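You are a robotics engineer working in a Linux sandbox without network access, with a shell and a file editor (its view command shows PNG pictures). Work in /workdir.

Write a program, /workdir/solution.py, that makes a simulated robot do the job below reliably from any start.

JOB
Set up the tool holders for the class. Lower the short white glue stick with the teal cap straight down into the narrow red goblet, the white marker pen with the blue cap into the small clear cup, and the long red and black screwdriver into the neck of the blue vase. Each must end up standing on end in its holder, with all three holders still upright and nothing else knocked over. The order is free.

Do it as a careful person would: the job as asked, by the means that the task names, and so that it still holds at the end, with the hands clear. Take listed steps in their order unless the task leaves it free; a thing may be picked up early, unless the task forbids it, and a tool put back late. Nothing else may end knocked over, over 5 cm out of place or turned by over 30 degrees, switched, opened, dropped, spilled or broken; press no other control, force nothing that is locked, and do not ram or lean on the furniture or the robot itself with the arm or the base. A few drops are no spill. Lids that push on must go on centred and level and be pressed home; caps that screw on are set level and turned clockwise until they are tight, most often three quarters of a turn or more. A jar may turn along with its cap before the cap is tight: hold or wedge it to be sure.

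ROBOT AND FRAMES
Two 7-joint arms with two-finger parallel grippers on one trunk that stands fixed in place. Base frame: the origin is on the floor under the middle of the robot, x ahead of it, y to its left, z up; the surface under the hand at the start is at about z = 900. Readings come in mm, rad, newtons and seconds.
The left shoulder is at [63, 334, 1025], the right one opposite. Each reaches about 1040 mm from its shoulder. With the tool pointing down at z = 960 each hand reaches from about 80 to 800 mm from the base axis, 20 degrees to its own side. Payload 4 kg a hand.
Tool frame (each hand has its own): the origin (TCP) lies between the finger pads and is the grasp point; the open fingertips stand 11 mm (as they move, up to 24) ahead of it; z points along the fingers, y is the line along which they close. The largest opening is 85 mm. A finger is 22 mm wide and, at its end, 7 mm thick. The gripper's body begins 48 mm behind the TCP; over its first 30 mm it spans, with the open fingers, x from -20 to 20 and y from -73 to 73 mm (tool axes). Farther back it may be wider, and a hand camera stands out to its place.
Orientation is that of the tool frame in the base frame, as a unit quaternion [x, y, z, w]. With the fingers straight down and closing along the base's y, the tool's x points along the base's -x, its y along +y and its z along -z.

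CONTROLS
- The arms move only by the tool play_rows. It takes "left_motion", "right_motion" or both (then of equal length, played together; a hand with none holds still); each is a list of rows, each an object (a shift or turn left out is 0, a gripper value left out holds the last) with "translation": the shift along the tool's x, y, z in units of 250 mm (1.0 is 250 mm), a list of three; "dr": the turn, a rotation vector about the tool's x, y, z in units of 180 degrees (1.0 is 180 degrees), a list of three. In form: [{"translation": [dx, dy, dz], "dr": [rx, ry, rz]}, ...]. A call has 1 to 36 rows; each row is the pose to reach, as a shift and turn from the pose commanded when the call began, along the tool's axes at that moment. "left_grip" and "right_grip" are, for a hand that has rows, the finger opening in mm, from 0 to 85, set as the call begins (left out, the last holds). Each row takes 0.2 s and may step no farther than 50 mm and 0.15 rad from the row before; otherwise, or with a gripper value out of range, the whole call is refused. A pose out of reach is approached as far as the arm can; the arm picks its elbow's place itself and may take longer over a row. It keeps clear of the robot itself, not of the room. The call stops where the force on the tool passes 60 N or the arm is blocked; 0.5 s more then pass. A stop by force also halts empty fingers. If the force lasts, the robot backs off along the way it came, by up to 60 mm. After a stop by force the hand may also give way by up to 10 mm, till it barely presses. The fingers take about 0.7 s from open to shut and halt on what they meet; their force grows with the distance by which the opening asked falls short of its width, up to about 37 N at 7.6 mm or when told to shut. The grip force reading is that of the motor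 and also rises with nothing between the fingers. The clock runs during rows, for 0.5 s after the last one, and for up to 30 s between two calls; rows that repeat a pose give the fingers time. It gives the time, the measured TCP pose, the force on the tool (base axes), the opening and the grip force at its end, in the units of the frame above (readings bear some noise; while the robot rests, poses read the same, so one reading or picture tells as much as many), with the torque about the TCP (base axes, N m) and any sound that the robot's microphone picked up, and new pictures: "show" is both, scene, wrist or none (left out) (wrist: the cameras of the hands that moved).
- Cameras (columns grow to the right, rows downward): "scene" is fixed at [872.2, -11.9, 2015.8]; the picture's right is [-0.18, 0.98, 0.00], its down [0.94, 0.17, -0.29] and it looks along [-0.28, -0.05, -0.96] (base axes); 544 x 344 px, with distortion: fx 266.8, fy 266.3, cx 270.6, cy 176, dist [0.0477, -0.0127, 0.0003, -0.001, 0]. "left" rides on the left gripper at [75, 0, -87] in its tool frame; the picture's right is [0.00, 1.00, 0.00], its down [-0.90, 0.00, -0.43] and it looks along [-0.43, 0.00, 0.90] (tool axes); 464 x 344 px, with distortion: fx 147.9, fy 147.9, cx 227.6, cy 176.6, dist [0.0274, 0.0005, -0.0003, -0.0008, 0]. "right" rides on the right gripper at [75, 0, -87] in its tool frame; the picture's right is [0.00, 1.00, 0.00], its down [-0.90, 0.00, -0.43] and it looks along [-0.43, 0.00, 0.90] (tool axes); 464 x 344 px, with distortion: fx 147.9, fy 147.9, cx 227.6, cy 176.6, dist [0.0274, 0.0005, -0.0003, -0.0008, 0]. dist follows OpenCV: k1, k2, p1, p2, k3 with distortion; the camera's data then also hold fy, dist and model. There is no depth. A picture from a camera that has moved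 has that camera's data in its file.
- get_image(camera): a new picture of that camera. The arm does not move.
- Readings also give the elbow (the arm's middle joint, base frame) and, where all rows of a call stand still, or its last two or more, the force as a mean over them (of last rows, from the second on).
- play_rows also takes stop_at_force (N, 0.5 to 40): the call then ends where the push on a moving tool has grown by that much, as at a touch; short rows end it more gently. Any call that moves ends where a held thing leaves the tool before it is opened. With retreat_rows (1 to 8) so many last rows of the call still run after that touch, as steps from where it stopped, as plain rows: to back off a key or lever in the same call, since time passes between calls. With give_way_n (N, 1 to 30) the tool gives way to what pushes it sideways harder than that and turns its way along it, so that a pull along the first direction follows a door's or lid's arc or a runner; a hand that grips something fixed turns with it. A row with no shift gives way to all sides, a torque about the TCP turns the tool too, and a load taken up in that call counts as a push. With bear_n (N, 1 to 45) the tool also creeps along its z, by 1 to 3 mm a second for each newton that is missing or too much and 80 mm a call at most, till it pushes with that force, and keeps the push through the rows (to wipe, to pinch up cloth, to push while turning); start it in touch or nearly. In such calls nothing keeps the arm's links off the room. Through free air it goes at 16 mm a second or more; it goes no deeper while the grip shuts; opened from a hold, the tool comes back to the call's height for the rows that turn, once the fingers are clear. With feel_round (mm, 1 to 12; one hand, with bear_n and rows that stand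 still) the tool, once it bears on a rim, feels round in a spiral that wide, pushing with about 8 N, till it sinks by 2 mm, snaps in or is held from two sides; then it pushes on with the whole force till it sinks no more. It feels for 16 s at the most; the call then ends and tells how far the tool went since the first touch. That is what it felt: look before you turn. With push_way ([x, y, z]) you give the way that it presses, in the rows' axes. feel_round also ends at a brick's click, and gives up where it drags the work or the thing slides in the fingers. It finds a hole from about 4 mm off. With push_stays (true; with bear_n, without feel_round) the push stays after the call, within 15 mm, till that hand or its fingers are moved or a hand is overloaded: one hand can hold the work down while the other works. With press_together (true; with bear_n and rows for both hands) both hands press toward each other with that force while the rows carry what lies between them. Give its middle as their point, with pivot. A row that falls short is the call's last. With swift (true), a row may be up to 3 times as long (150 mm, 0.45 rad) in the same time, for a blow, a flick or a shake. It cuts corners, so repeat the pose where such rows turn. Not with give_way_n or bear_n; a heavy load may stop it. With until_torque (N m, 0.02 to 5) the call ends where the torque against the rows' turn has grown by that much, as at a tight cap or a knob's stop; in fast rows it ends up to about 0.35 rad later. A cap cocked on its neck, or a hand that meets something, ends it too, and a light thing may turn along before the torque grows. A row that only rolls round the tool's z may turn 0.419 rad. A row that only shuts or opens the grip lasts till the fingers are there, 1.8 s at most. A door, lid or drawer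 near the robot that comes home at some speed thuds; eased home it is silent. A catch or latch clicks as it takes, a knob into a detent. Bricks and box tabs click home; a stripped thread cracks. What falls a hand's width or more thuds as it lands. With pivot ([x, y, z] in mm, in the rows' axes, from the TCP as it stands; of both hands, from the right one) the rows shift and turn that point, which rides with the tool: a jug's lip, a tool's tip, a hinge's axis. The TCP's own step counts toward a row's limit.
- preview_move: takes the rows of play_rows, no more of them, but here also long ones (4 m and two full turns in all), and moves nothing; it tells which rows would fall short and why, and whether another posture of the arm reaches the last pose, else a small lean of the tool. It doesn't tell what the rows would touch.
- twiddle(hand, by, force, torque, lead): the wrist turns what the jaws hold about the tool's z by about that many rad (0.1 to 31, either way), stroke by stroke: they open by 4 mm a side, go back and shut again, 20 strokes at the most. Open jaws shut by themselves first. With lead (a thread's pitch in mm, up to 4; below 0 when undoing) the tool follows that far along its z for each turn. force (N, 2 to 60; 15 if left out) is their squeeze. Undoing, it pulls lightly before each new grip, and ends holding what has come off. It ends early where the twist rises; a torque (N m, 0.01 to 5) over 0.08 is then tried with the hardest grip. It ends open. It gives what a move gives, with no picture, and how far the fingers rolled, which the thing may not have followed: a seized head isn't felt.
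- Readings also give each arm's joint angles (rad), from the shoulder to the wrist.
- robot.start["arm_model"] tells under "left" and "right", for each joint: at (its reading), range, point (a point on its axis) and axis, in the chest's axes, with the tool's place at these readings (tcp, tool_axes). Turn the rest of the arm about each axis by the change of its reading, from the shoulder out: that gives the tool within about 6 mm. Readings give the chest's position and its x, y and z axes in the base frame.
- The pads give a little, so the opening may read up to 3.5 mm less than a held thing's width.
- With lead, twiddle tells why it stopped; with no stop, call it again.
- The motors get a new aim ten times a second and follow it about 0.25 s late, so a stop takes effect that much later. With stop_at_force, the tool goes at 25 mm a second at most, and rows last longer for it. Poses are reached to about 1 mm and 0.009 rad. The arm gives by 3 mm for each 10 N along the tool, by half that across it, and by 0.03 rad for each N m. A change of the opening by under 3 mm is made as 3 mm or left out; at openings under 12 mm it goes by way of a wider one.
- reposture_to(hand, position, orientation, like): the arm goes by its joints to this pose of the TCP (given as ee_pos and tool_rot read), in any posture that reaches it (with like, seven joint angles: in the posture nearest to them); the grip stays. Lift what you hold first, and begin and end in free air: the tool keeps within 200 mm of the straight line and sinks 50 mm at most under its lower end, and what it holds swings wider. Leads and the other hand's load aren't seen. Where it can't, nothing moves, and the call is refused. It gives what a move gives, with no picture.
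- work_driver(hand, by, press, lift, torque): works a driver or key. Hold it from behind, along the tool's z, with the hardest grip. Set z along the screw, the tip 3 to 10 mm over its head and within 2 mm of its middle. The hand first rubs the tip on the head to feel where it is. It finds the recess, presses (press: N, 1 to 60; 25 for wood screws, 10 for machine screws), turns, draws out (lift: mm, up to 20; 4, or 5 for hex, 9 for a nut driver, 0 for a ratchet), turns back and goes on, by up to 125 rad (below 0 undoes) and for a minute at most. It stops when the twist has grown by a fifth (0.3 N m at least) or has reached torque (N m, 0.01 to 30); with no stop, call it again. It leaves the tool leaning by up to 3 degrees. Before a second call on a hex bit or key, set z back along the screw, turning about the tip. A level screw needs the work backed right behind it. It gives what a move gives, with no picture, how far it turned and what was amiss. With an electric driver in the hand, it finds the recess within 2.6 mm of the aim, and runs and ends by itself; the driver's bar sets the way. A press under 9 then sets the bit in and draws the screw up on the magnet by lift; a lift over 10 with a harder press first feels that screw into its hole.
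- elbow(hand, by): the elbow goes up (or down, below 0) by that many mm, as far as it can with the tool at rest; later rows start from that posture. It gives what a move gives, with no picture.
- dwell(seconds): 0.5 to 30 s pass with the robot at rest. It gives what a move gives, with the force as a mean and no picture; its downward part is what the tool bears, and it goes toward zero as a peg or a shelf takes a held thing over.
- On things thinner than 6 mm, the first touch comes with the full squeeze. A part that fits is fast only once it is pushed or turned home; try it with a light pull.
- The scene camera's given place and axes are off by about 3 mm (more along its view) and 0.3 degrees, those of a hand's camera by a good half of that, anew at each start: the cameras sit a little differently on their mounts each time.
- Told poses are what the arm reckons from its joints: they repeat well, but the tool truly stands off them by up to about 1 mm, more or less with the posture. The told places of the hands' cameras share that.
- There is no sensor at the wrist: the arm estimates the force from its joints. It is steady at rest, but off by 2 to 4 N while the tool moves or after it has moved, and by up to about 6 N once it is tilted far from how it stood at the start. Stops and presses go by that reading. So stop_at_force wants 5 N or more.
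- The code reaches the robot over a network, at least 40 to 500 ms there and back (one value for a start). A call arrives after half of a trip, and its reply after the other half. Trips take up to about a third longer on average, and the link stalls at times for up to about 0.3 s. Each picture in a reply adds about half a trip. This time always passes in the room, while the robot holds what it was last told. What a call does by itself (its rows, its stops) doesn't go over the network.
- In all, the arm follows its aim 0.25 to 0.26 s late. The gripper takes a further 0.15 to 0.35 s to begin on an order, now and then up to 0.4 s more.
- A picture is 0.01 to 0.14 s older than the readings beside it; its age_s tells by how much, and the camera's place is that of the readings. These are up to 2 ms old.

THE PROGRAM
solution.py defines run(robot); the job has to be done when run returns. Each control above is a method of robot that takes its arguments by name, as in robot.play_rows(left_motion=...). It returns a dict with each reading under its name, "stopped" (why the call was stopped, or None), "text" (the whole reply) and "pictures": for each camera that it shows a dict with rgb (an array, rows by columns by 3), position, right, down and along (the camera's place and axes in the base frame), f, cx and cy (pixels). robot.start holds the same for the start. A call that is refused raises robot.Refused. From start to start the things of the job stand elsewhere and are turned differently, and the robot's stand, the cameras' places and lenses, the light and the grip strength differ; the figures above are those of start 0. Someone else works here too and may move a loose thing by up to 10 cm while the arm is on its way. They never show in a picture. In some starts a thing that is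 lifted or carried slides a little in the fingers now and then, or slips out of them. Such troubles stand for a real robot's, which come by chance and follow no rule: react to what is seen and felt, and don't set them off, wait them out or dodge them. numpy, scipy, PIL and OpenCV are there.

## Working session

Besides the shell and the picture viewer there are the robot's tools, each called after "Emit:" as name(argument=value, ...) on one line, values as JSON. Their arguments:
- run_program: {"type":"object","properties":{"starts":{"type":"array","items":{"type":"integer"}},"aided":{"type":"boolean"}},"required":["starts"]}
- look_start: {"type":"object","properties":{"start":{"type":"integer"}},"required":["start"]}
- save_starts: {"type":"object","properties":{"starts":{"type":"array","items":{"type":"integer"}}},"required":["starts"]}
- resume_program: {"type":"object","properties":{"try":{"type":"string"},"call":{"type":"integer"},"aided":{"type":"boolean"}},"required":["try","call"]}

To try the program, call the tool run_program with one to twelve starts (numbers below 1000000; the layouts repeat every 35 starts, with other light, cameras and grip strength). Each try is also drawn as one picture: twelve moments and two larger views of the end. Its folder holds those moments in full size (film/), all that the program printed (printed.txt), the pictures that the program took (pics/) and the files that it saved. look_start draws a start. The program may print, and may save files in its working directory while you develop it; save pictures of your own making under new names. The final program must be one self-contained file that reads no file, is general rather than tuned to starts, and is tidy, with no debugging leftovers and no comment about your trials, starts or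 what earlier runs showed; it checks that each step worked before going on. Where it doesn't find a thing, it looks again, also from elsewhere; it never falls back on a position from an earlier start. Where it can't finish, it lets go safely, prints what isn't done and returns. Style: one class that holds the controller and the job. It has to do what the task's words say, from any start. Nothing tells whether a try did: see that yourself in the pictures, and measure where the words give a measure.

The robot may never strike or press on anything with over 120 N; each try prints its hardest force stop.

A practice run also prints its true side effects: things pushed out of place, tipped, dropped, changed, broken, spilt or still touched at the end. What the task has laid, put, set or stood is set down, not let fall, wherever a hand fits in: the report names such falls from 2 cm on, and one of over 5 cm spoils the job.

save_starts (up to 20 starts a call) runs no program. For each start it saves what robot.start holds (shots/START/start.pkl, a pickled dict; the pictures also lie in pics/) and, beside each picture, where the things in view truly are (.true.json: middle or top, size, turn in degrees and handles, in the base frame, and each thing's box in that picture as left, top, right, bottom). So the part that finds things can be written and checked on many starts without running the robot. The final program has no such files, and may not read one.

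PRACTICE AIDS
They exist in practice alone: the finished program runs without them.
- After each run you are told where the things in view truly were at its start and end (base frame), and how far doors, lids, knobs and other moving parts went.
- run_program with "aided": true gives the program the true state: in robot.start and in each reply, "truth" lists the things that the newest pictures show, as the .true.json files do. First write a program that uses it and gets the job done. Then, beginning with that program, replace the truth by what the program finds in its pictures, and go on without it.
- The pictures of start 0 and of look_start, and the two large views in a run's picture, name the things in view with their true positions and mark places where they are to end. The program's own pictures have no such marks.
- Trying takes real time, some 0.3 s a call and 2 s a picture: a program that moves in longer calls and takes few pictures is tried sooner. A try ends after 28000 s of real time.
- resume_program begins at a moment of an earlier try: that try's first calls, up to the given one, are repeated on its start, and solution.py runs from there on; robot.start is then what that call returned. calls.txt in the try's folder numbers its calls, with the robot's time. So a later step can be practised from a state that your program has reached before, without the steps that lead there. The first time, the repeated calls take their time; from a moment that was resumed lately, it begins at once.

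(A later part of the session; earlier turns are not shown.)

```bash
cd /workdir && wc -l src/*.py && cat build.sh && cat t9.py
```

```text
   73 src/a_head.py
  212 src/b_geo.py
  126 src/c_view.py
   34 src/collect.py
  256 src/d_find.py
  104 src/e_stereo.py
  686 src/j_job.py
   68 src/z_dev.py
 1559 total
#!/bin/bash
# build.sh dev|final
cd /workdir
if [ "$1" = final ]; then cat src/[a-y]_*.py > solution.py; else cat src/[a-z]_*.py > solution.py; fi
python3 -c "import solution" && wc -l solution.py
from dev import *
j,D=job_at('018_start7',40)
n='glue stick';pose=j.poses[n]
for g in (10,5,0,-5):
    j.least_gap=g;P=j.picks(n);print('gap',g,[(p.hand,p.hold,len(p.cost),round(p.cost.min(),1)) for p in P][:8])
j.least_gap=10
goals=j.holder_goals(*PAIRS[0])
for place in j.free_places(n):
    o=[]
    for axis in lying_axes(n,8):
        j.poses[n]=bench_pose(n,place,axis);p=j.plan(n,goals);o.append(p and round(p.cost,1))
    j.poses[n]=bench_pose(n,place,UP);p=j.plan(n,goals)
    print(place,o,'standing',p and round(p.cost,1))
j.poses[n]=pose
for h in HANDS:
  for hold in (89,):
    r=[]
    for d in range(0,360,10):
        sl=np.radians(d);axis=np.array([np.sin(sl),0,np.cos(sl)])
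        s=j.put_stances(h,Record(name=n,grip=(PINCH-hold*axis,axis),width=24,hold=hold),goals[0])
        if s: r.append((d,round(s.cost.min(),1)))
    print('put',h,hold,r)
```

```bash
cd /workdir && cat src/a_head.py src/b_geo.py
```

```text
"""Stands a glue stick, a marker pen and a screwdriver on end in their holders.

Lengths are in mm and angles in rad, in the base frame unless said otherwise. Every thing of the
job is a solid of revolution; its pose is the pair (foot, axis), and s runs from foot to top.
"""
from itertools import product
from types import SimpleNamespace as Record

import cv2
import numpy as np
from scipy import ndimage
from scipy.spatial import cKDTree
from scipy.spatial.distance import cdist
from scipy.spatial.transform import Rotation

TABLE = 900.0
UP = np.array([0.0, 0.0, 1.0])
HANDS = {"left": 1, "right": -1}

# outline: (s, radius) from foot to top; bands: (s where the band ends, its colour).
SHAPES = {
    "glue stick": Record(outline=[(0, 12.1), (96, 12.1)],
                         bands=[(59, "white"), (96, "teal")],
                         key=82, chance=0.35, holds=(89, 48), ends=1, rests=("standing", "lying"), lying_slope=0),
    "marker": Record(outline=[(0, 6.8), (8, 8.5), (134, 8.9)],
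                     bands=[(8, "blue"), (86, "white"), (134, "blue")],
                     key=110, chance=0.3, holds=(106, 28, 67), ends=2, rests=("lying",), lying_slope=0),
    "screwdriver": Record(outline=[(0, 1), (6, 2.9), (99, 2.9), (99.5, 5), (103, 10), (109, 12.7), (121, 11.8),
                                   (139, 15), (159, 16.2), (190, 16.1), (199, 13.3), (204, 5.5)],
                          bands=[(99.2, "steel"), (126.3, "coral"), (187.5, "black"), (204, "coral")],
                          key=112, chance=0.3, holds=(162,), ends=1, rests=("lying",), lying_slope=0.055),
    "goblet": Record(outline=[(0, 24), (8, 26.5), (18, 24.7), (32, 13.5), (48, 18.3), (95, 26.3), (122, 31.8)],
                     bands=[(122, "red")],
                     key=45, chance=0.35, holds=(32, 60, 85, 110), rests=("standing", "inverted", "lying"), lying_slope=0.045),
    "cup": Record(outline=[(0, 26.5), (85, 36.3)],
                  bands=[(85, "clear")],
                  key=8, chance=0.35, holds=(), rests=("standing",), lying_slope=0.1),
    "vase": Record(outline=[(0, 29), (15, 39.5), (30, 46), (45, 48.2), (60, 43.8), (80, 31.4), (100, 18.3),
                            (120, 12.5), (135, 13.8), (153, 19)],
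                   bands=[(153, "navy")],
                   key=100, chance=0.2, holds=(118,), rests=("standing", "lying"), lying_slope=-0.26),
}

# Middle and spread of log(R/G), log(B/G) and log(brightness), less those of the bench's wood.
# Steel and clear plastic have no tone of their own: they show as greyer than what is behind them.
TONES = {
    "teal": ((-0.80, 0.44, -0.52), (0.26, 0.18, 0.55)),
    "white": ((-0.23, 0.46, 0.05), (0.14, 0.16, 0.35)),
    "blue": ((-0.45, 0.89, -0.48), (0.16, 0.22, 0.55)),
    "navy": ((-0.37, 1.44, -0.90), (0.24, 0.36, 0.75)),
    "red": ((1.55, 0.20, -0.10), (0.52, 0.26, 0.70)),
    "coral": ((0.47, 0.40, -0.22), (0.22, 0.16, 0.50)),
    "black": ((-0.14, 0.42, -1.08), (0.14, 0.17, 0.46)),
}
GREY = np.float32([-0.5, 1, 0])

# Each tool, its holder, and how high above the bench the tool's lower end comes to rest in it.
PAIRS = [("glue stick", "goblet", 41), ("marker", "cup", 5), ("screwdriver", "vase", 33)]

CAMERA = np.array([75.0, 0.0, -87.0])
PINCH = np.array([0.0, 0.0, 12.0])
SLID = "left the tool"
MOST_SURVEYS = 3
MOST_ATTEMPTS = 10
MOST_FALL = 15
CARRYING = 1.2
LEAST_GAP = 10
PICK_RISE = 70
SPARE_OPENING = 22
RELEASE = 14
CELL = 7.0
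MAP_CORNER = np.array([-250, -1200, TABLE])
MAP_SIZE = (215, 343, 85)


# ---------------------------------------------------------------- geometry

def unit(v):
    v = np.asarray(v, float)
    return v / np.maximum(np.linalg.norm(v, axis=-1, keepdims=True), 1e-9)


def level(heading):
    """The level unit vector with this heading."""
    return np.stack([np.cos(heading), np.sin(heading), np.zeros_like(heading, float)], -1)


def heading_of(v):
    return np.arctan2(v[..., 1], v[..., 0])


def tool_frame(heading, pitch, side=1):
    """Tool axes for fingers that point `pitch` below level; side 1 has the camera on top."""
    heading, pitch, side = np.broadcast_arrays(heading, pitch, side)
    cos, sin = np.cos(pitch)[..., None], np.sin(pitch)[..., None]
    z = level(heading) * cos - UP * sin
    x = (level(heading) * sin + UP * cos) * side[..., None]
    return np.stack([x, np.cross(z, x), z], -1)


def combinations(*values):
    return [grid.ravel() for grid in np.meshgrid(*values, indexing="ij")]


def length_of(name):
    return SHAPES[name].outline[-1][0]


def radius_at(name, s):
    return np.interp(s, *zip(*SHAPES[name].outline))


def width_at(name, s):
    """The opening at which fingers close on the thing there."""
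    return 2 * radius_at(name, s + np.array([-11, 0, 11])).max()


def passing_width(name, s, axis):
    """The opening that fingers need to get from above to that place of the thing."""
    above = np.linspace(s, length_of(name) * (axis[2] > 0), 20)
    return max(width_at(name, s), 2 * radius_at(name, above).max() * (abs(axis[2]) > 0.5))


def lying_axes(name, count):
    slope = SHAPES[name].lying_slope
    return level(np.arange(count) * 2 * np.pi / count) * np.cos(slope) + UP * np.sin(slope)


def bench_pose(name, middle, axis):
    """The pose in which the thing touches the bench with this axis and its middle over this place."""
    s, radius = np.array(SHAPES[name].outline, float).T
    height = (radius * np.hypot(*axis[:2]) - s * axis[2]).max()
    return np.append((middle - axis * s[-1] / 2)[:2], TABLE + height), axis


def point_at(pose, s):
    return pose[0] + np.multiply.outer(s, pose[1])


def middle_of(name, pose):
    return point_at(pose, length_of(name) / 2)


def moved(name, before, after):
    """How far the end of the thing that moved most lies apart in two poses."""
    ends = [0, length_of(name)]
    return np.linalg.norm(point_at(after, ends) - point_at(before, ends), axis=1).max()


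def distance_to(name, pose, points):
    """About how far the points lie outside the thing."""
    offset = points - pose[0]
    s = offset @ pose[1]
    inside = np.clip(s, 0, length_of(name))
    out = np.sqrt(np.maximum((offset ** 2).sum(-1) - s ** 2, 0)) - radius_at(name, inside)
    return np.hypot(np.maximum(out, 0), s - inside)


# ---------------------------------------------------------------- the arm's model

def make_arm(model, chest):
    axes = unit(model["axis"])
    arm = Record(at=np.array(model["at"]), limits=np.array(model["range"]).T, axes=axes,
                 points=np.array(model["point"]) + chest, tcp=np.array(model["tcp"]) + chest,
                 frame=Rotation.from_matrix(np.array(model["tool_axes"]).T).as_matrix(),
                 cross=np.array([np.cross(np.eye(3), axis) for axis in axes]))
    tcp, frame, joints, axes = (value[0] for value in forward(arm, np.zeros(7)))
    arm.signs = np.sign(axes.sum(1))
    arm.zero_frame = frame
    arm.shoulder = np.array([*joints[0, :2], joints[1, 2]])
    arm.links = np.diff([joints[1, 2], joints[3, 2], joints[5, 2], tcp[2]])
    return arm


def forward(arm, q):
    """TCP, tool axes, joint places and joint axes for rows of joint angles."""
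    turn = (np.atleast_2d(q) - arm.at)[:, :, None, None]
    frame, shift = np.tile(np.eye(3), (len(turn), 1, 1)), 0
    joints, axes = [], []
    for j, cross in enumerate(arm.cross):
        joints.append(frame @ arm.points[j] + shift)
        axes.append(frame @ arm.axes[j])
        frame = frame @ (np.eye(3) + np.sin(turn[:, j]) * cross + (1 - np.cos(turn[:, j])) * (cross @ cross))
        shift = joints[-1] - frame @ arm.points[j]
    return frame @ arm.tcp + shift, frame @ arm.frame, np.stack(joints, 1), np.stack(axes, 1)


def settle(arm, q, tcp, frame, rounds=4):
    """Moves the joint angles the least way to the poses (with no frame: places); also tells which are reached."""
    for left in range(rounds, -1, -1):
        at, axes_now, joints, axes = forward(arm, q)
        turn = 0 * at if frame is None else Rotation.from_matrix(frame @ axes_now.transpose(0, 2, 1)).as_rotvec()
        error = np.hstack([(tcp - at) / 300, turn])
        if left:
            slope = np.concatenate([np.cross(axes, at[:, None] - joints) / 300, axes * (0.1 if frame is None else 1)], 2)
            normal = slope.transpose(0, 2, 1) @ slope + 0.002 * np.eye(6)
            q = np.clip(q + (slope @ np.linalg.solve(normal, error[..., None]))[..., 0],
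                        arm.limits[0] + 0.06, arm.limits[1] - 0.06)
    return q, np.linalg.norm(error, axis=1) < 0.003


def postures(arm, tcp, frame):
    """Elbow-up joint angles that reach the poses, and the index of the pose that each reaches."""
    upper, fore, hand = arm.links
    index, swivel, flip = combinations(np.arange(len(tcp)), np.radians([0, -20, 20, -45, 45]), [1, -1])
    reach = tcp[index] - hand * frame[index, :, 2] - arm.shoulder
    span = np.linalg.norm(reach, axis=1, keepdims=True)
    along = reach / span
    normal = unit(np.cross(UP, along))
    normal = normal * np.cos(swivel)[:, None] + np.cross(along, normal) * np.sin(swivel)[:, None]
    cos = np.clip((upper ** 2 + span ** 2 - fore ** 2) / (2 * upper * span), -1, 1)
    first = along * cos + np.cross(along, normal) * np.sqrt(1 - cos ** 2)
    second = unit(reach - upper * first)

    def ball(m, sign):
        return [np.arctan2(sign * m[:, 1, 2], sign * m[:, 0, 2]), sign * np.arccos(np.clip(m[:, 2, 2], -1, 1)),
                np.arctan2(sign * m[:, 2, 1], -sign * m[:, 2, 0])]

    shoulder, elbow = (np.stack([np.cross(normal, z), normal, z], -1) for z in (first, second))
    wrist = elbow.transpose(0, 2, 1) @ frame[index] @ arm.zero_frame.T
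    bend = np.arccos(np.clip((first * second).sum(1), -1, 1))
    q = np.stack([*ball(shoulder, np.where(shoulder[:, 2, 0] > 0, -1, 1)), bend, *ball(wrist, flip)], 1) * arm.signs
    fits = (bend > 0.3) & ((q > arm.limits[0] + 0.08) & (q < arm.limits[1] - 0.08)).all(1)
    q, index = q[fits], index[fits]
    if len(q):
        q, fits = settle(arm, q, tcp[index], frame[index], 3)
        q, index = q[fits], index[fits]
    return q, index


def fingertip(opening):
    """How far the fingertips stand ahead of the TCP."""
    return np.sqrt(57.5 ** 2 - (opening / 2 - 5.5) ** 2) - 33


def hand_balls(opening):
    """Balls (x, y, z, radius in the tool frame) that cover the wrist, the camera and the gripper's body."""
    balls = [(0, 0, -310, 60), (0, 0, -260, 52), (0, 0, -215, 50), (0, 0, -175, 50), (0, 0, -140, 46),
             (0, 0, -110, 44), (72, 0, -100, 26), (50, 0, -125, 30), (0, 0, -80, 38)]
    for side in (1, -1):
        balls += [(0, side * (41 + opening / 9), -64, 26), (0, side * 35, -90, 28),
                  (0, side * (opening / 2 + 14), fingertip(opening) - 47, 19)]
    return np.array(balls, float)


def finger_balls(opening):
    return np.array([(x, side * (opening / 2 + 3.5), fingertip(opening) - back, 5.5)
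                     for side in (1, -1) for x in (-7, 7) for back in (4, 14, 25)])


def load_balls(name, grip):
    s = np.linspace(5, length_of(name) - 5, 8)
    return np.c_[point_at(grip, s), radius_at(name, s) + 2]


def arm_balls(arm, q, tool_balls):
    """Middles and radii of the balls that cover the whole arm, for rows of joint angles."""
    tcp, frame, joints, _ = forward(arm, q)
    part = np.linspace(0, 1, 6)[:, None]
    middles = [joints[:, None, 1] * (1 - part[1:]) + joints[:, None, 3] * part[1:],
               joints[:, None, 3] * (1 - part[1:-1]) + joints[:, None, 5] * part[1:-1],
               tcp[:, None] + tool_balls[:, :3] @ frame.transpose(0, 2, 1)]
    return np.concatenate(middles, 1), np.r_[[58] * 4, 68, [54] * 4, tool_balls[:, 3]]


def tool_poses(grip, pose):
    """The tool's poses, all round the thing's axis, that give it this pose when it is held so.

    A grip is the thing's pose in the tool frame.
    """
    def axes(axis, closing):
        third = unit(np.cross(axis, closing))
        return np.stack(np.broadcast_arrays(axis, np.cross(third, axis), third), -1)

    first = unit(np.cross(pose[1], UP if abs(pose[1][2]) < 0.9 else [1, 0, 0]))
    closing = Rotation.from_rotvec(np.outer(np.radians(np.arange(0, 360, 12)), pose[1])).apply(first)
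    frames = axes(pose[1], closing) @ axes(grip[1], [0, 1, 0]).T
    frames = frames[frames[:, 2, 2] < 0.05]
    return pose[0] - frames @ grip[0], frames


def fingertip_height(tcp, frame, opening):
    """How high the lowest corner of the fingers is above the bench."""
    return (tcp[..., 2] + frame[..., 2, 2] * fingertip(opening) - abs(frame[..., 2, 0]) * 11
            - abs(frame[..., 2, 1]) * (opening / 2 + 7) - TABLE)
```

```bash
cd /workdir && sed -n 1,350p src/j_job.py
```

```text
# ---------------------------------------------------------------- the controller and the job

class HolderJob:
    """A step that doesn't work raises RuntimeError; the job then looks again and tries anew."""

    def __init__(self, robot):
        self.robot = robot
        self.reading = robot.start
        chest = np.array(robot.start["chest position"])
        self.arms = {hand: make_arm(robot.start["arm_model"][hand], chest) for hand in HANDS}
        self.mounts = {hand: np.zeros(3) for hand in HANDS}
        self.parked = {hand: self.joints(hand) for hand in HANDS}
        self.random = np.random.default_rng(0)
        self.hand = "left"   # the hand at work; the other one is parked
        self.load = None     # what it holds: name, grip, width, and the pose it was taken from
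        self.poses = {}      # the things that rest on the bench or in a holder
        self.homes = {}      # where holders were found that have to be stood upright
        self.stowed = set()  # the tools that were let go in their holders
        self.done = set()    # those of them that were then seen standing there
        self.tried = []      # the tool axes with which the hand has come down for the present tool
        self.least_gap = LEAST_GAP
        self.surveys = 0     # how often the bench has been surveyed for the present tool
        self.stale = True    # whether the bench has to be surveyed before going on
        self.field = None    # distances from everything else that stands on the bench
        self.bare = None     # how far the bare bench reaches round each place

    # ------------------------------------------------------------ readings and plain moves

    def joints(self, hand):
        return np.array(self.reading[hand + "_joint angles"])

    def opening(self):
        return self.reading[self.hand + "_width"]

    def tool(self):
        return (np.array(self.reading[self.hand + "_ee_pos"]),
                Rotation.from_quat(self.reading[self.hand + "_tool_rot"]).as_matrix())

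    def load_pose(self):
        tcp, frame = self.tool()
        return tcp + frame @ self.load.grip[0], frame @ self.load.grip[1]

    def command(self, control, **arguments):
        """Runs a control of the robot, checks that the load is still held, and tells why it stopped."""
        try:
            self.reading = getattr(self.robot, control)(**arguments)
        except self.robot.Refused as refusal:
            return f"refused, {refusal}"
        stopped = self.reading["stopped"] or ""
        if self.load and (SLID in stopped or self.opening() < self.load.width - 3):
            self.reading = self.robot.dwell(seconds=1)
            self.load.width = self.opening()
            if self.opening() < 10:
                name = self.load.name
                self.poses[name] = bench_pose(name, middle_of(name, self.load_pose()), self.load.origin[1])
                self.let_go(0)
                raise RuntimeError(f"the {name} slipped out of the fingers")
        return stopped

    def set_fingers(self, opening):
        if abs(opening - self.opening()) > 1:
            self.command("play_rows", **{self.hand + "_motion": [{}] * 3, self.hand + "_grip": float(min(opening, 85))})

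    def slide(self, tcp, frame, step=15.0, **options):
        """Moves the tool along a straight line, about `step` mm a row, and tells how far it fell short."""
        for _ in range(2):
            start, axes = self.tool()
            shift, turn = (tcp - start) @ axes, Rotation.from_matrix(axes.T @ frame).as_rotvec()
            count = int(np.clip(max(np.linalg.norm(shift) / step, np.linalg.norm(turn) / 0.06) + 2, 2, 35))
            parts = np.r_[np.sin(np.arange(1, count + 1) / count * np.pi / 2) ** 2, 1]
            rows = [{"translation": (part * shift / 250).tolist(), "dr": (part * turn / np.pi).tolist()}
                    for part in parts]
            if SLID not in self.command("play_rows", **{self.hand + "_motion": rows}, **options):
                break
        return np.linalg.norm(self.tool()[0] - tcp)

    def lift(self, height):
        tcp, frame = self.tool()
        self.slide(tcp + height * UP, frame)

    # ------------------------------------------------------------ keeping clear

    def gaps(self, hand, q, opening, load=None, picking=None, into=None):
        """The free room round each ball of the arm, for rows of joint angles.

        `picking` names a thing that the fingers may touch, `into` the holder (or the bench) that
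        the fingers and the load go down to; with either, they may come down to the bench.
        """
        fingers = finger_balls(opening)
        carried = load_balls(load.name, load.grip) if load else np.zeros((0, 4))
        middles, radii = arm_balls(self.arms[hand], q, np.vstack([hand_balls(opening), fingers, carried]))
        first_finger = len(radii) - len(carried) - len(fingers)
        room = middles[..., 2] - TABLE
        if self.field is None:
            room[:, 4:] -= 160
        else:
            if picking or into:
                room[:, first_finger:] = np.inf
            room = np.minimum(room, look_up(self.field, middles))
        for name, pose in self.poses.items():
            if not (load and name == load.name):
                end = first_finger if name in (picking, into) else None
                room[:, :end] = np.minimum(room[:, :end], distance_to(name, pose, middles[:, :end]))
        other = next(name for name in HANDS if name != hand)
        others, sizes = arm_balls(self.arms[other], self.parked[other], np.vstack([hand_balls(85), [0, 0, -15, 55]]))
        room = np.minimum(room, (cdist(middles.reshape(-1, 3), others[0]) - sizes).min(1).reshape(room.shape))
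        trunk = np.interp(middles[..., 2], [1430, 1530], [35, 140])
        room = np.minimum(room, np.linalg.norm(middles[..., :2], axis=2) - trunk)
        if picking or into:
            room[:, first_finger:] += LEAST_GAP - 2
        return room - radii

    @staticmethod
    def crowding(gaps):
        return 0.6 * np.exp(-np.maximum(gaps, -40) / 20).sum(-1)

    def strain(self, hand, q):
        """A cost for joints near their ends, a stretched arm and a low elbow."""
        arm = self.arms[hand]
        spare = np.minimum(q - arm.limits[0], arm.limits[1] - q)
        return (1.5 * np.exp(-spare / 0.15).sum(1) + 3 * np.exp(-(q[:, 3] - 0.3) / 0.15)
                + 1.5 * forward(arm, q)[3][:, 3, 2] ** 2)

    def judge_ways(self, ways):
        """How much room each way (a row of postures) lacks, and its cost. Loads go low over bare bench."""
        part = np.linspace(0, 1, 12)[:, None]
        q = (ways[:, :-1, None] * (1 - part) + ways[:, 1:, None] * part).reshape(len(ways), -1, 7)
        gaps = self.gaps(self.hand, q.reshape(-1, 7), self.opening(), self.load).reshape(*q.shape[:2], -1)
        needed = np.minimum(np.minimum(gaps[0, 0], gaps[0, -1]) - 2, 2 * LEAST_GAP)
        lacking = np.maximum(needed - gaps, 0).max((1, 2))
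        tcp = forward(self.arms[self.hand], q.reshape(-1, 7))[0].reshape(len(ways), -1, 3)
        steps, times = np.linalg.norm(np.diff(tcp, axis=1), axis=2), abs(np.diff(q, axis=1)).max(2)
        if self.load:
            times *= 1 + (tcp[:, 1:, 2] - TABLE) / 200 * (1 + 2 * np.exp(-look_up(self.bare, tcp[:, 1:]) / 40))
        cost = (times + steps * (1 + 4 * self.crowding(gaps[:, 1:])) / 300).sum(1)
        return lacking, cost + 0.5 * lacking + 20 * (lacking > 0)

    def find_way(self, goal):
        """The postures, a short step apart, of the best clear way to a posture."""
        arm, start = self.arms[self.hand], self.joints(self.hand)
        ends = forward(arm, [start, goal])[0]
        count = 2 + int(max(abs(goal - start).max() / 0.6, np.linalg.norm(ends[1] - ends[0]) / 170))
        plain, line = np.linspace(start, goal, count + 1), np.linspace(*ends, count + 1)
        waves = np.sin(np.outer(np.linspace(0, np.pi, count + 1), [1, 2, 3]))
        aside = unit(np.cross(ends[1] - ends[0], UP))
        ways = np.array([plain] + [settle(arm, plain, line + np.sqrt(waves[:, :1]) * (up * UP + out * aside), None, 8)[0]
                                   for up in (0, 40, 90, 160) for out in (0, -70, 70)])
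        lacking, cost = self.judge_ways(ways)
        for spread in (0.1, 0.2, 0.1, 0.4, 0.2, 0.1, 0.5, 0.2, 0.1):
            if lacking.min() == 0:
                break
            kept = ways[np.argsort(cost)[:4]]
            bent = kept + spread * (waves / [1, 2, 3]) @ self.random.normal(size=(16, 4, 3, 7))
            bent[..., 1:-1, :] = np.clip(bent[..., 1:-1, :], arm.limits[0] + 0.08, arm.limits[1] - 0.08)
            ways = np.concatenate([kept, *bent])
            lacking, cost = self.judge_ways(ways)
        if lacking.min() > 0:
            raise RuntimeError("there is no clear way for the arm")
        best = np.where(lacking > 0, np.inf, cost).argmin()
        return ways[best, 1:] if best or len(ways) > 13 else np.linspace(start, goal, count)[1:]

    def travel(self, goal):
        """Brings the arm by its joints to a posture."""
        if abs(goal - self.joints(self.hand)).max() < 0.01:
            return
        way = self.find_way(goal)
        for q, tcp, frame in zip(way, *forward(self.arms[self.hand], way)[:2]):
            stopped = self.command("reposture_to", hand=self.hand, position=tcp.tolist(), like=q.tolist(),
                                   orientation=Rotation.from_matrix(frame).as_quat().tolist())
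            if SLID in stopped:
                self.measure_grip()
                return self.travel(goal)
            if stopped and not (stopped.startswith("refused") and self.slide(tcp, frame) < 5):
                raise RuntimeError(f"the arm was stopped on its way: {stopped}")

    def reach_any(self, tcp, frame, cost, then=None):
        """Goes to the best of these poses in free air, with a view to going on to the posture `then`."""
        hand = self.hand
        q, index = postures(self.arms[hand], tcp, frame)
        if len(q):
            gaps = self.gaps(hand, q, self.opening(), self.load)
            total = cost[index] + 2 * self.crowding(gaps) + 0.5 * self.strain(hand, q)
            for posture in [self.joints(hand)] + ([] if then is None else [then]):
                total += 0.4 * np.linalg.norm(q - posture, axis=1)
            total[gaps.min(1) < 2.5 * LEAST_GAP] = np.inf
            if np.isfinite(total.min()):
                self.travel(q[total.argmin()])
                return True
        return False

    def park(self):
        x, height, heading = combinations([220, 250], [310, 360], np.radians([0, 45, -45, 90, -90]))
        tcp = np.stack(np.broadcast_arrays(x, 360 * HANDS[self.hand], TABLE + height), 1)
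        if not self.reach_any(tcp, tool_frame(heading, np.pi / 2), (x + height) / 100 + 0.3 * abs(heading)):
            raise RuntimeError("there is no room to park the arm")
        self.parked[self.hand] = self.joints(self.hand)

    def use(self, hand):
        if hand != self.hand:
            self.park()
            self.hand = hand

    # ------------------------------------------------------------ looking

    def snap(self, camera):
        picture, tool = dict(self.robot.get_image(camera=camera)["pictures"][camera]), self.tool()
        if camera in HANDS:
            picture["position"] = picture["position"] + tool[1] @ self.mounts[camera]
        view = make_view(picture, robot_parts(self.arms, self.reading, camera))
        view.tool = tool
        return view

    def survey(self):
        """Sweeps the hand cameras over the bench, finds the things and maps what else stands there."""
        self.surveys += 1
        for hand in HANDS:
            self.use(hand)
        self.park()
        scene = self.snap("scene")
        if self.field is None:
            self.find_all([scene])
        low, high = self.sector(scene)
        headings = np.arange(low - 0.12 - 0.06 * self.random.random(), high + 0.25, 0.125)
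        views = [view for hand, side in HANDS.items()
                 for view in self.sweep(hand, headings[headings * side > -0.07][::side])]
        if len(views) < 6:
            raise RuntimeError("the hand cameras couldn't be brought over the bench")
        self.find_all([scene] + views)
        things = [part for name, pose in self.poses.items() for part in thing_parts(name, pose, 7)]
        points = standing_points([without(view, things) for view in views], scene)
        for name, pose in self.poses.items():
            points = points[distance_to(name, pose, points) > 15]
        cells, (low, high) = map_cells(), self.sector(scene)
        distance = np.linalg.norm(cells[..., :2], axis=2)
        unseen = (distance > 650) & (abs(heading_of(cells) - (low + high) / 2) > (high - low) / 2 + 0.5)
        farthest = max([900] + [np.linalg.norm(middle_of(*item)[:2]) for item in self.poses.items()])
        self.field = distance_field(points, unseen | (distance > farthest + 150))
        self.bare = bare_bench([scene] + views)
        self.stale = False

    def sweep(self, hand, headings):
        """Views from stations out along the headings and back; they also calibrate the hand's camera."""
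        if len(headings) < 3:
            return []
        self.use(hand)
        stations = [(heading, 450, 290 + 40 * (i % 2), 24) for i, heading in enumerate(headings)]
        stations += [(heading, 390 + 50 * (i % 2), 250, 54) for i, heading in enumerate(headings[::-2])]
        turn, dip = combinations(np.radians([0, 15, -15, 30, -30, 45, -45]), np.radians([0, 12, 24]))
        views = []
        for heading, distance, height, pitch in stations:
            tcp = np.tile(level(heading) * distance + UP * (TABLE + height), (len(turn), 1))
            if self.reach_any(tcp, tool_frame(heading + turn, np.radians(pitch) + dip), 3 * abs(turn) + 4 * dip):
                views.append(self.snap(hand))
        if len(views) > 3:
            error = mount_error(views)
            self.mounts[hand] += error
            for view in views:
                view.eye += view.tool[1] @ error
        return views

    def find_all(self, views):
        for name in [name for pair in PAIRS if pair[0] not in self.stowed for name in pair[:2]]:
            fits = find_resting(name, views)
            if fits and fits[0].support > 0.18:
                self.poses[name] = fits[0].pose

    def sector(self, scene):
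        """The headings between which the things stand; wider, about where the scene camera looks, if one is missing."""
        aim = heading_of(scene.eye + scene.matrix[2] * (TABLE - scene.eye[2]) / scene.matrix[2, 2])
        least = 0.45 if len(self.poses) == len(SHAPES) else 0.7
        headings = [heading_of(middle_of(*item)) for item in self.poses.items()] + [aim - least, aim + least]
        return np.clip([min(headings), max(headings)], aim - 0.85, aim + 0.85)

    def look_at(self, target, earlier, distance, then):
        """A view of a place from the hand camera, from another side than the earlier views."""
        heading, rise, far, roll, aside = combinations(
            np.radians(np.arange(0, 360, 20)), np.radians([35, 50, 65, 80]), [1, 1.3, 1.8],
            np.radians(np.arange(0, 360, 45)), [0.4, -0.4] if self.load else [0])
        sight = tool_frame(heading, rise)
        eye = target - sight[:, :, 2] * (distance * far)[:, None]
        frame = sight @ Rotation.from_euler("ZXY", np.stack([roll, aside, 0.12 + 0 * roll], 1)).as_matrix()
        cost = 2.5 * (far - 1) + 1.5 * abs(rise - 1.05) + 0.3 * self.random.random(len(eye))
        line = eye[:, None] + (target - eye)[:, None] * np.linspace(0, 0.8, 14)[:, None]
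        cost += 4 * (look_up(self.field, line).min(1) < 15)
        for view in earlier:
            cost += 4 * np.exp((unit(eye - target) @ unit(view.eye - target) - 1) / 0.06)
        if not self.reach_any(eye - frame @ CAMERA, frame, cost, then):
            raise RuntimeError("the hand camera can't be brought to look there")
        return self.snap(self.hand)

    def tools_in(self, name):
        return [tool for tool, holder, _ in PAIRS if holder == name and tool in self.stowed]

    def past_others(self, name, view):
        """The view without what the load and the other things of the job hide of this thing."""
        def depth(thing):
            return np.linalg.norm(middle_of(thing, self.poses[thing]) - view.eye)

        parts = thing_parts(self.load.name, self.load_pose(), 4) if self.load else []
        for other, pose in self.poses.items():
            if not is_clear(other) and depth(other) < depth(name):
                parts += thing_parts(other, pose, 2)
        return without(view, parts)

    def spot(self, name, views, within, needed=0.18):
        """Updates the pose of a resting thing from the views; tells whether it was found."""
        before = self.poses[name]
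        fits = [fit_resting(name, bench_pose(name, middle_of(name, before), before[1]), views)]
        if fits[0].score < 0.62 or fits[0].support < needed:
            fits += find_resting(name, views, middle_of(name, before), within, 3)
        if len(views) > 1:
            fits += [fit_propped(name, fit.pose, views) for fit in fits if not is_clear(name)]
        best = max(fits, key=lambda fit: fit.support - 0.0005 * moved(name, before, fit.pose))
        if best.support > needed:
            self.poses[name] = best.pose
            for tool in self.tools_in(name):
                self.poses[tool] = self.poses[tool][0] + best.pose[0] - before[0], self.poses[tool][1]
        return best.support > needed

    def stays(self, name, view, slack=5):
        """Whether the view, as far as it shows the place of a resting thing, shows it still there."""
        fit = fit_resting(name, self.poses[name], [self.past_others(name, view)], 6)
        near = moved(name, self.poses[name], fit.pose) < slack + 0.012 * np.linalg.norm(fit.pose[0] - view.eye)
        return fit.sighted < 0.15 or (near and fit.score > 0.7 * SHAPES[name].chance)

    def review(self, view):
        """Follows the things near by that the view shows to have been moved; tells whether there were any."""
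        names = [name for name, pose in self.poses.items() if name not in self.stowed
                 and np.linalg.norm(pose[0] - view.eye) < 600 and not self.stays(name, view, 22)]
        return any([self.spot(name, [self.past_others(name, view)], 130, 0.28) for name in names])

    def locate(self, name, then=None):
        """Measures a resting thing from two sides; if it has gone, looks farther. Gives the last two views."""
        views, clear = [], []
        distance = 220 + sum(length_of(tool) / 2 for tool in self.tools_in(name))
        for attempt in range(7):
            middle = middle_of(name, self.poses[name])
            views.append(self.look_at(middle, views, distance + 60 * (attempt > 1), then))
            self.review(views[-1])
            clear.append(self.past_others(name, views[-1]))
            if self.spot(name, clear[-2:], 180):
                still = np.linalg.norm(middle_of(name, self.poses[name]) - middle) < 8
                if attempt and still and self.stays(name, views[-1]):
                    return views[-2:]
            elif attempt:
                self.spot(name, [self.past_others(name, self.snap("scene"))] + clear[1:], 500)
        self.stale = True
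        raise RuntimeError(f"the {name} wasn't found")
```

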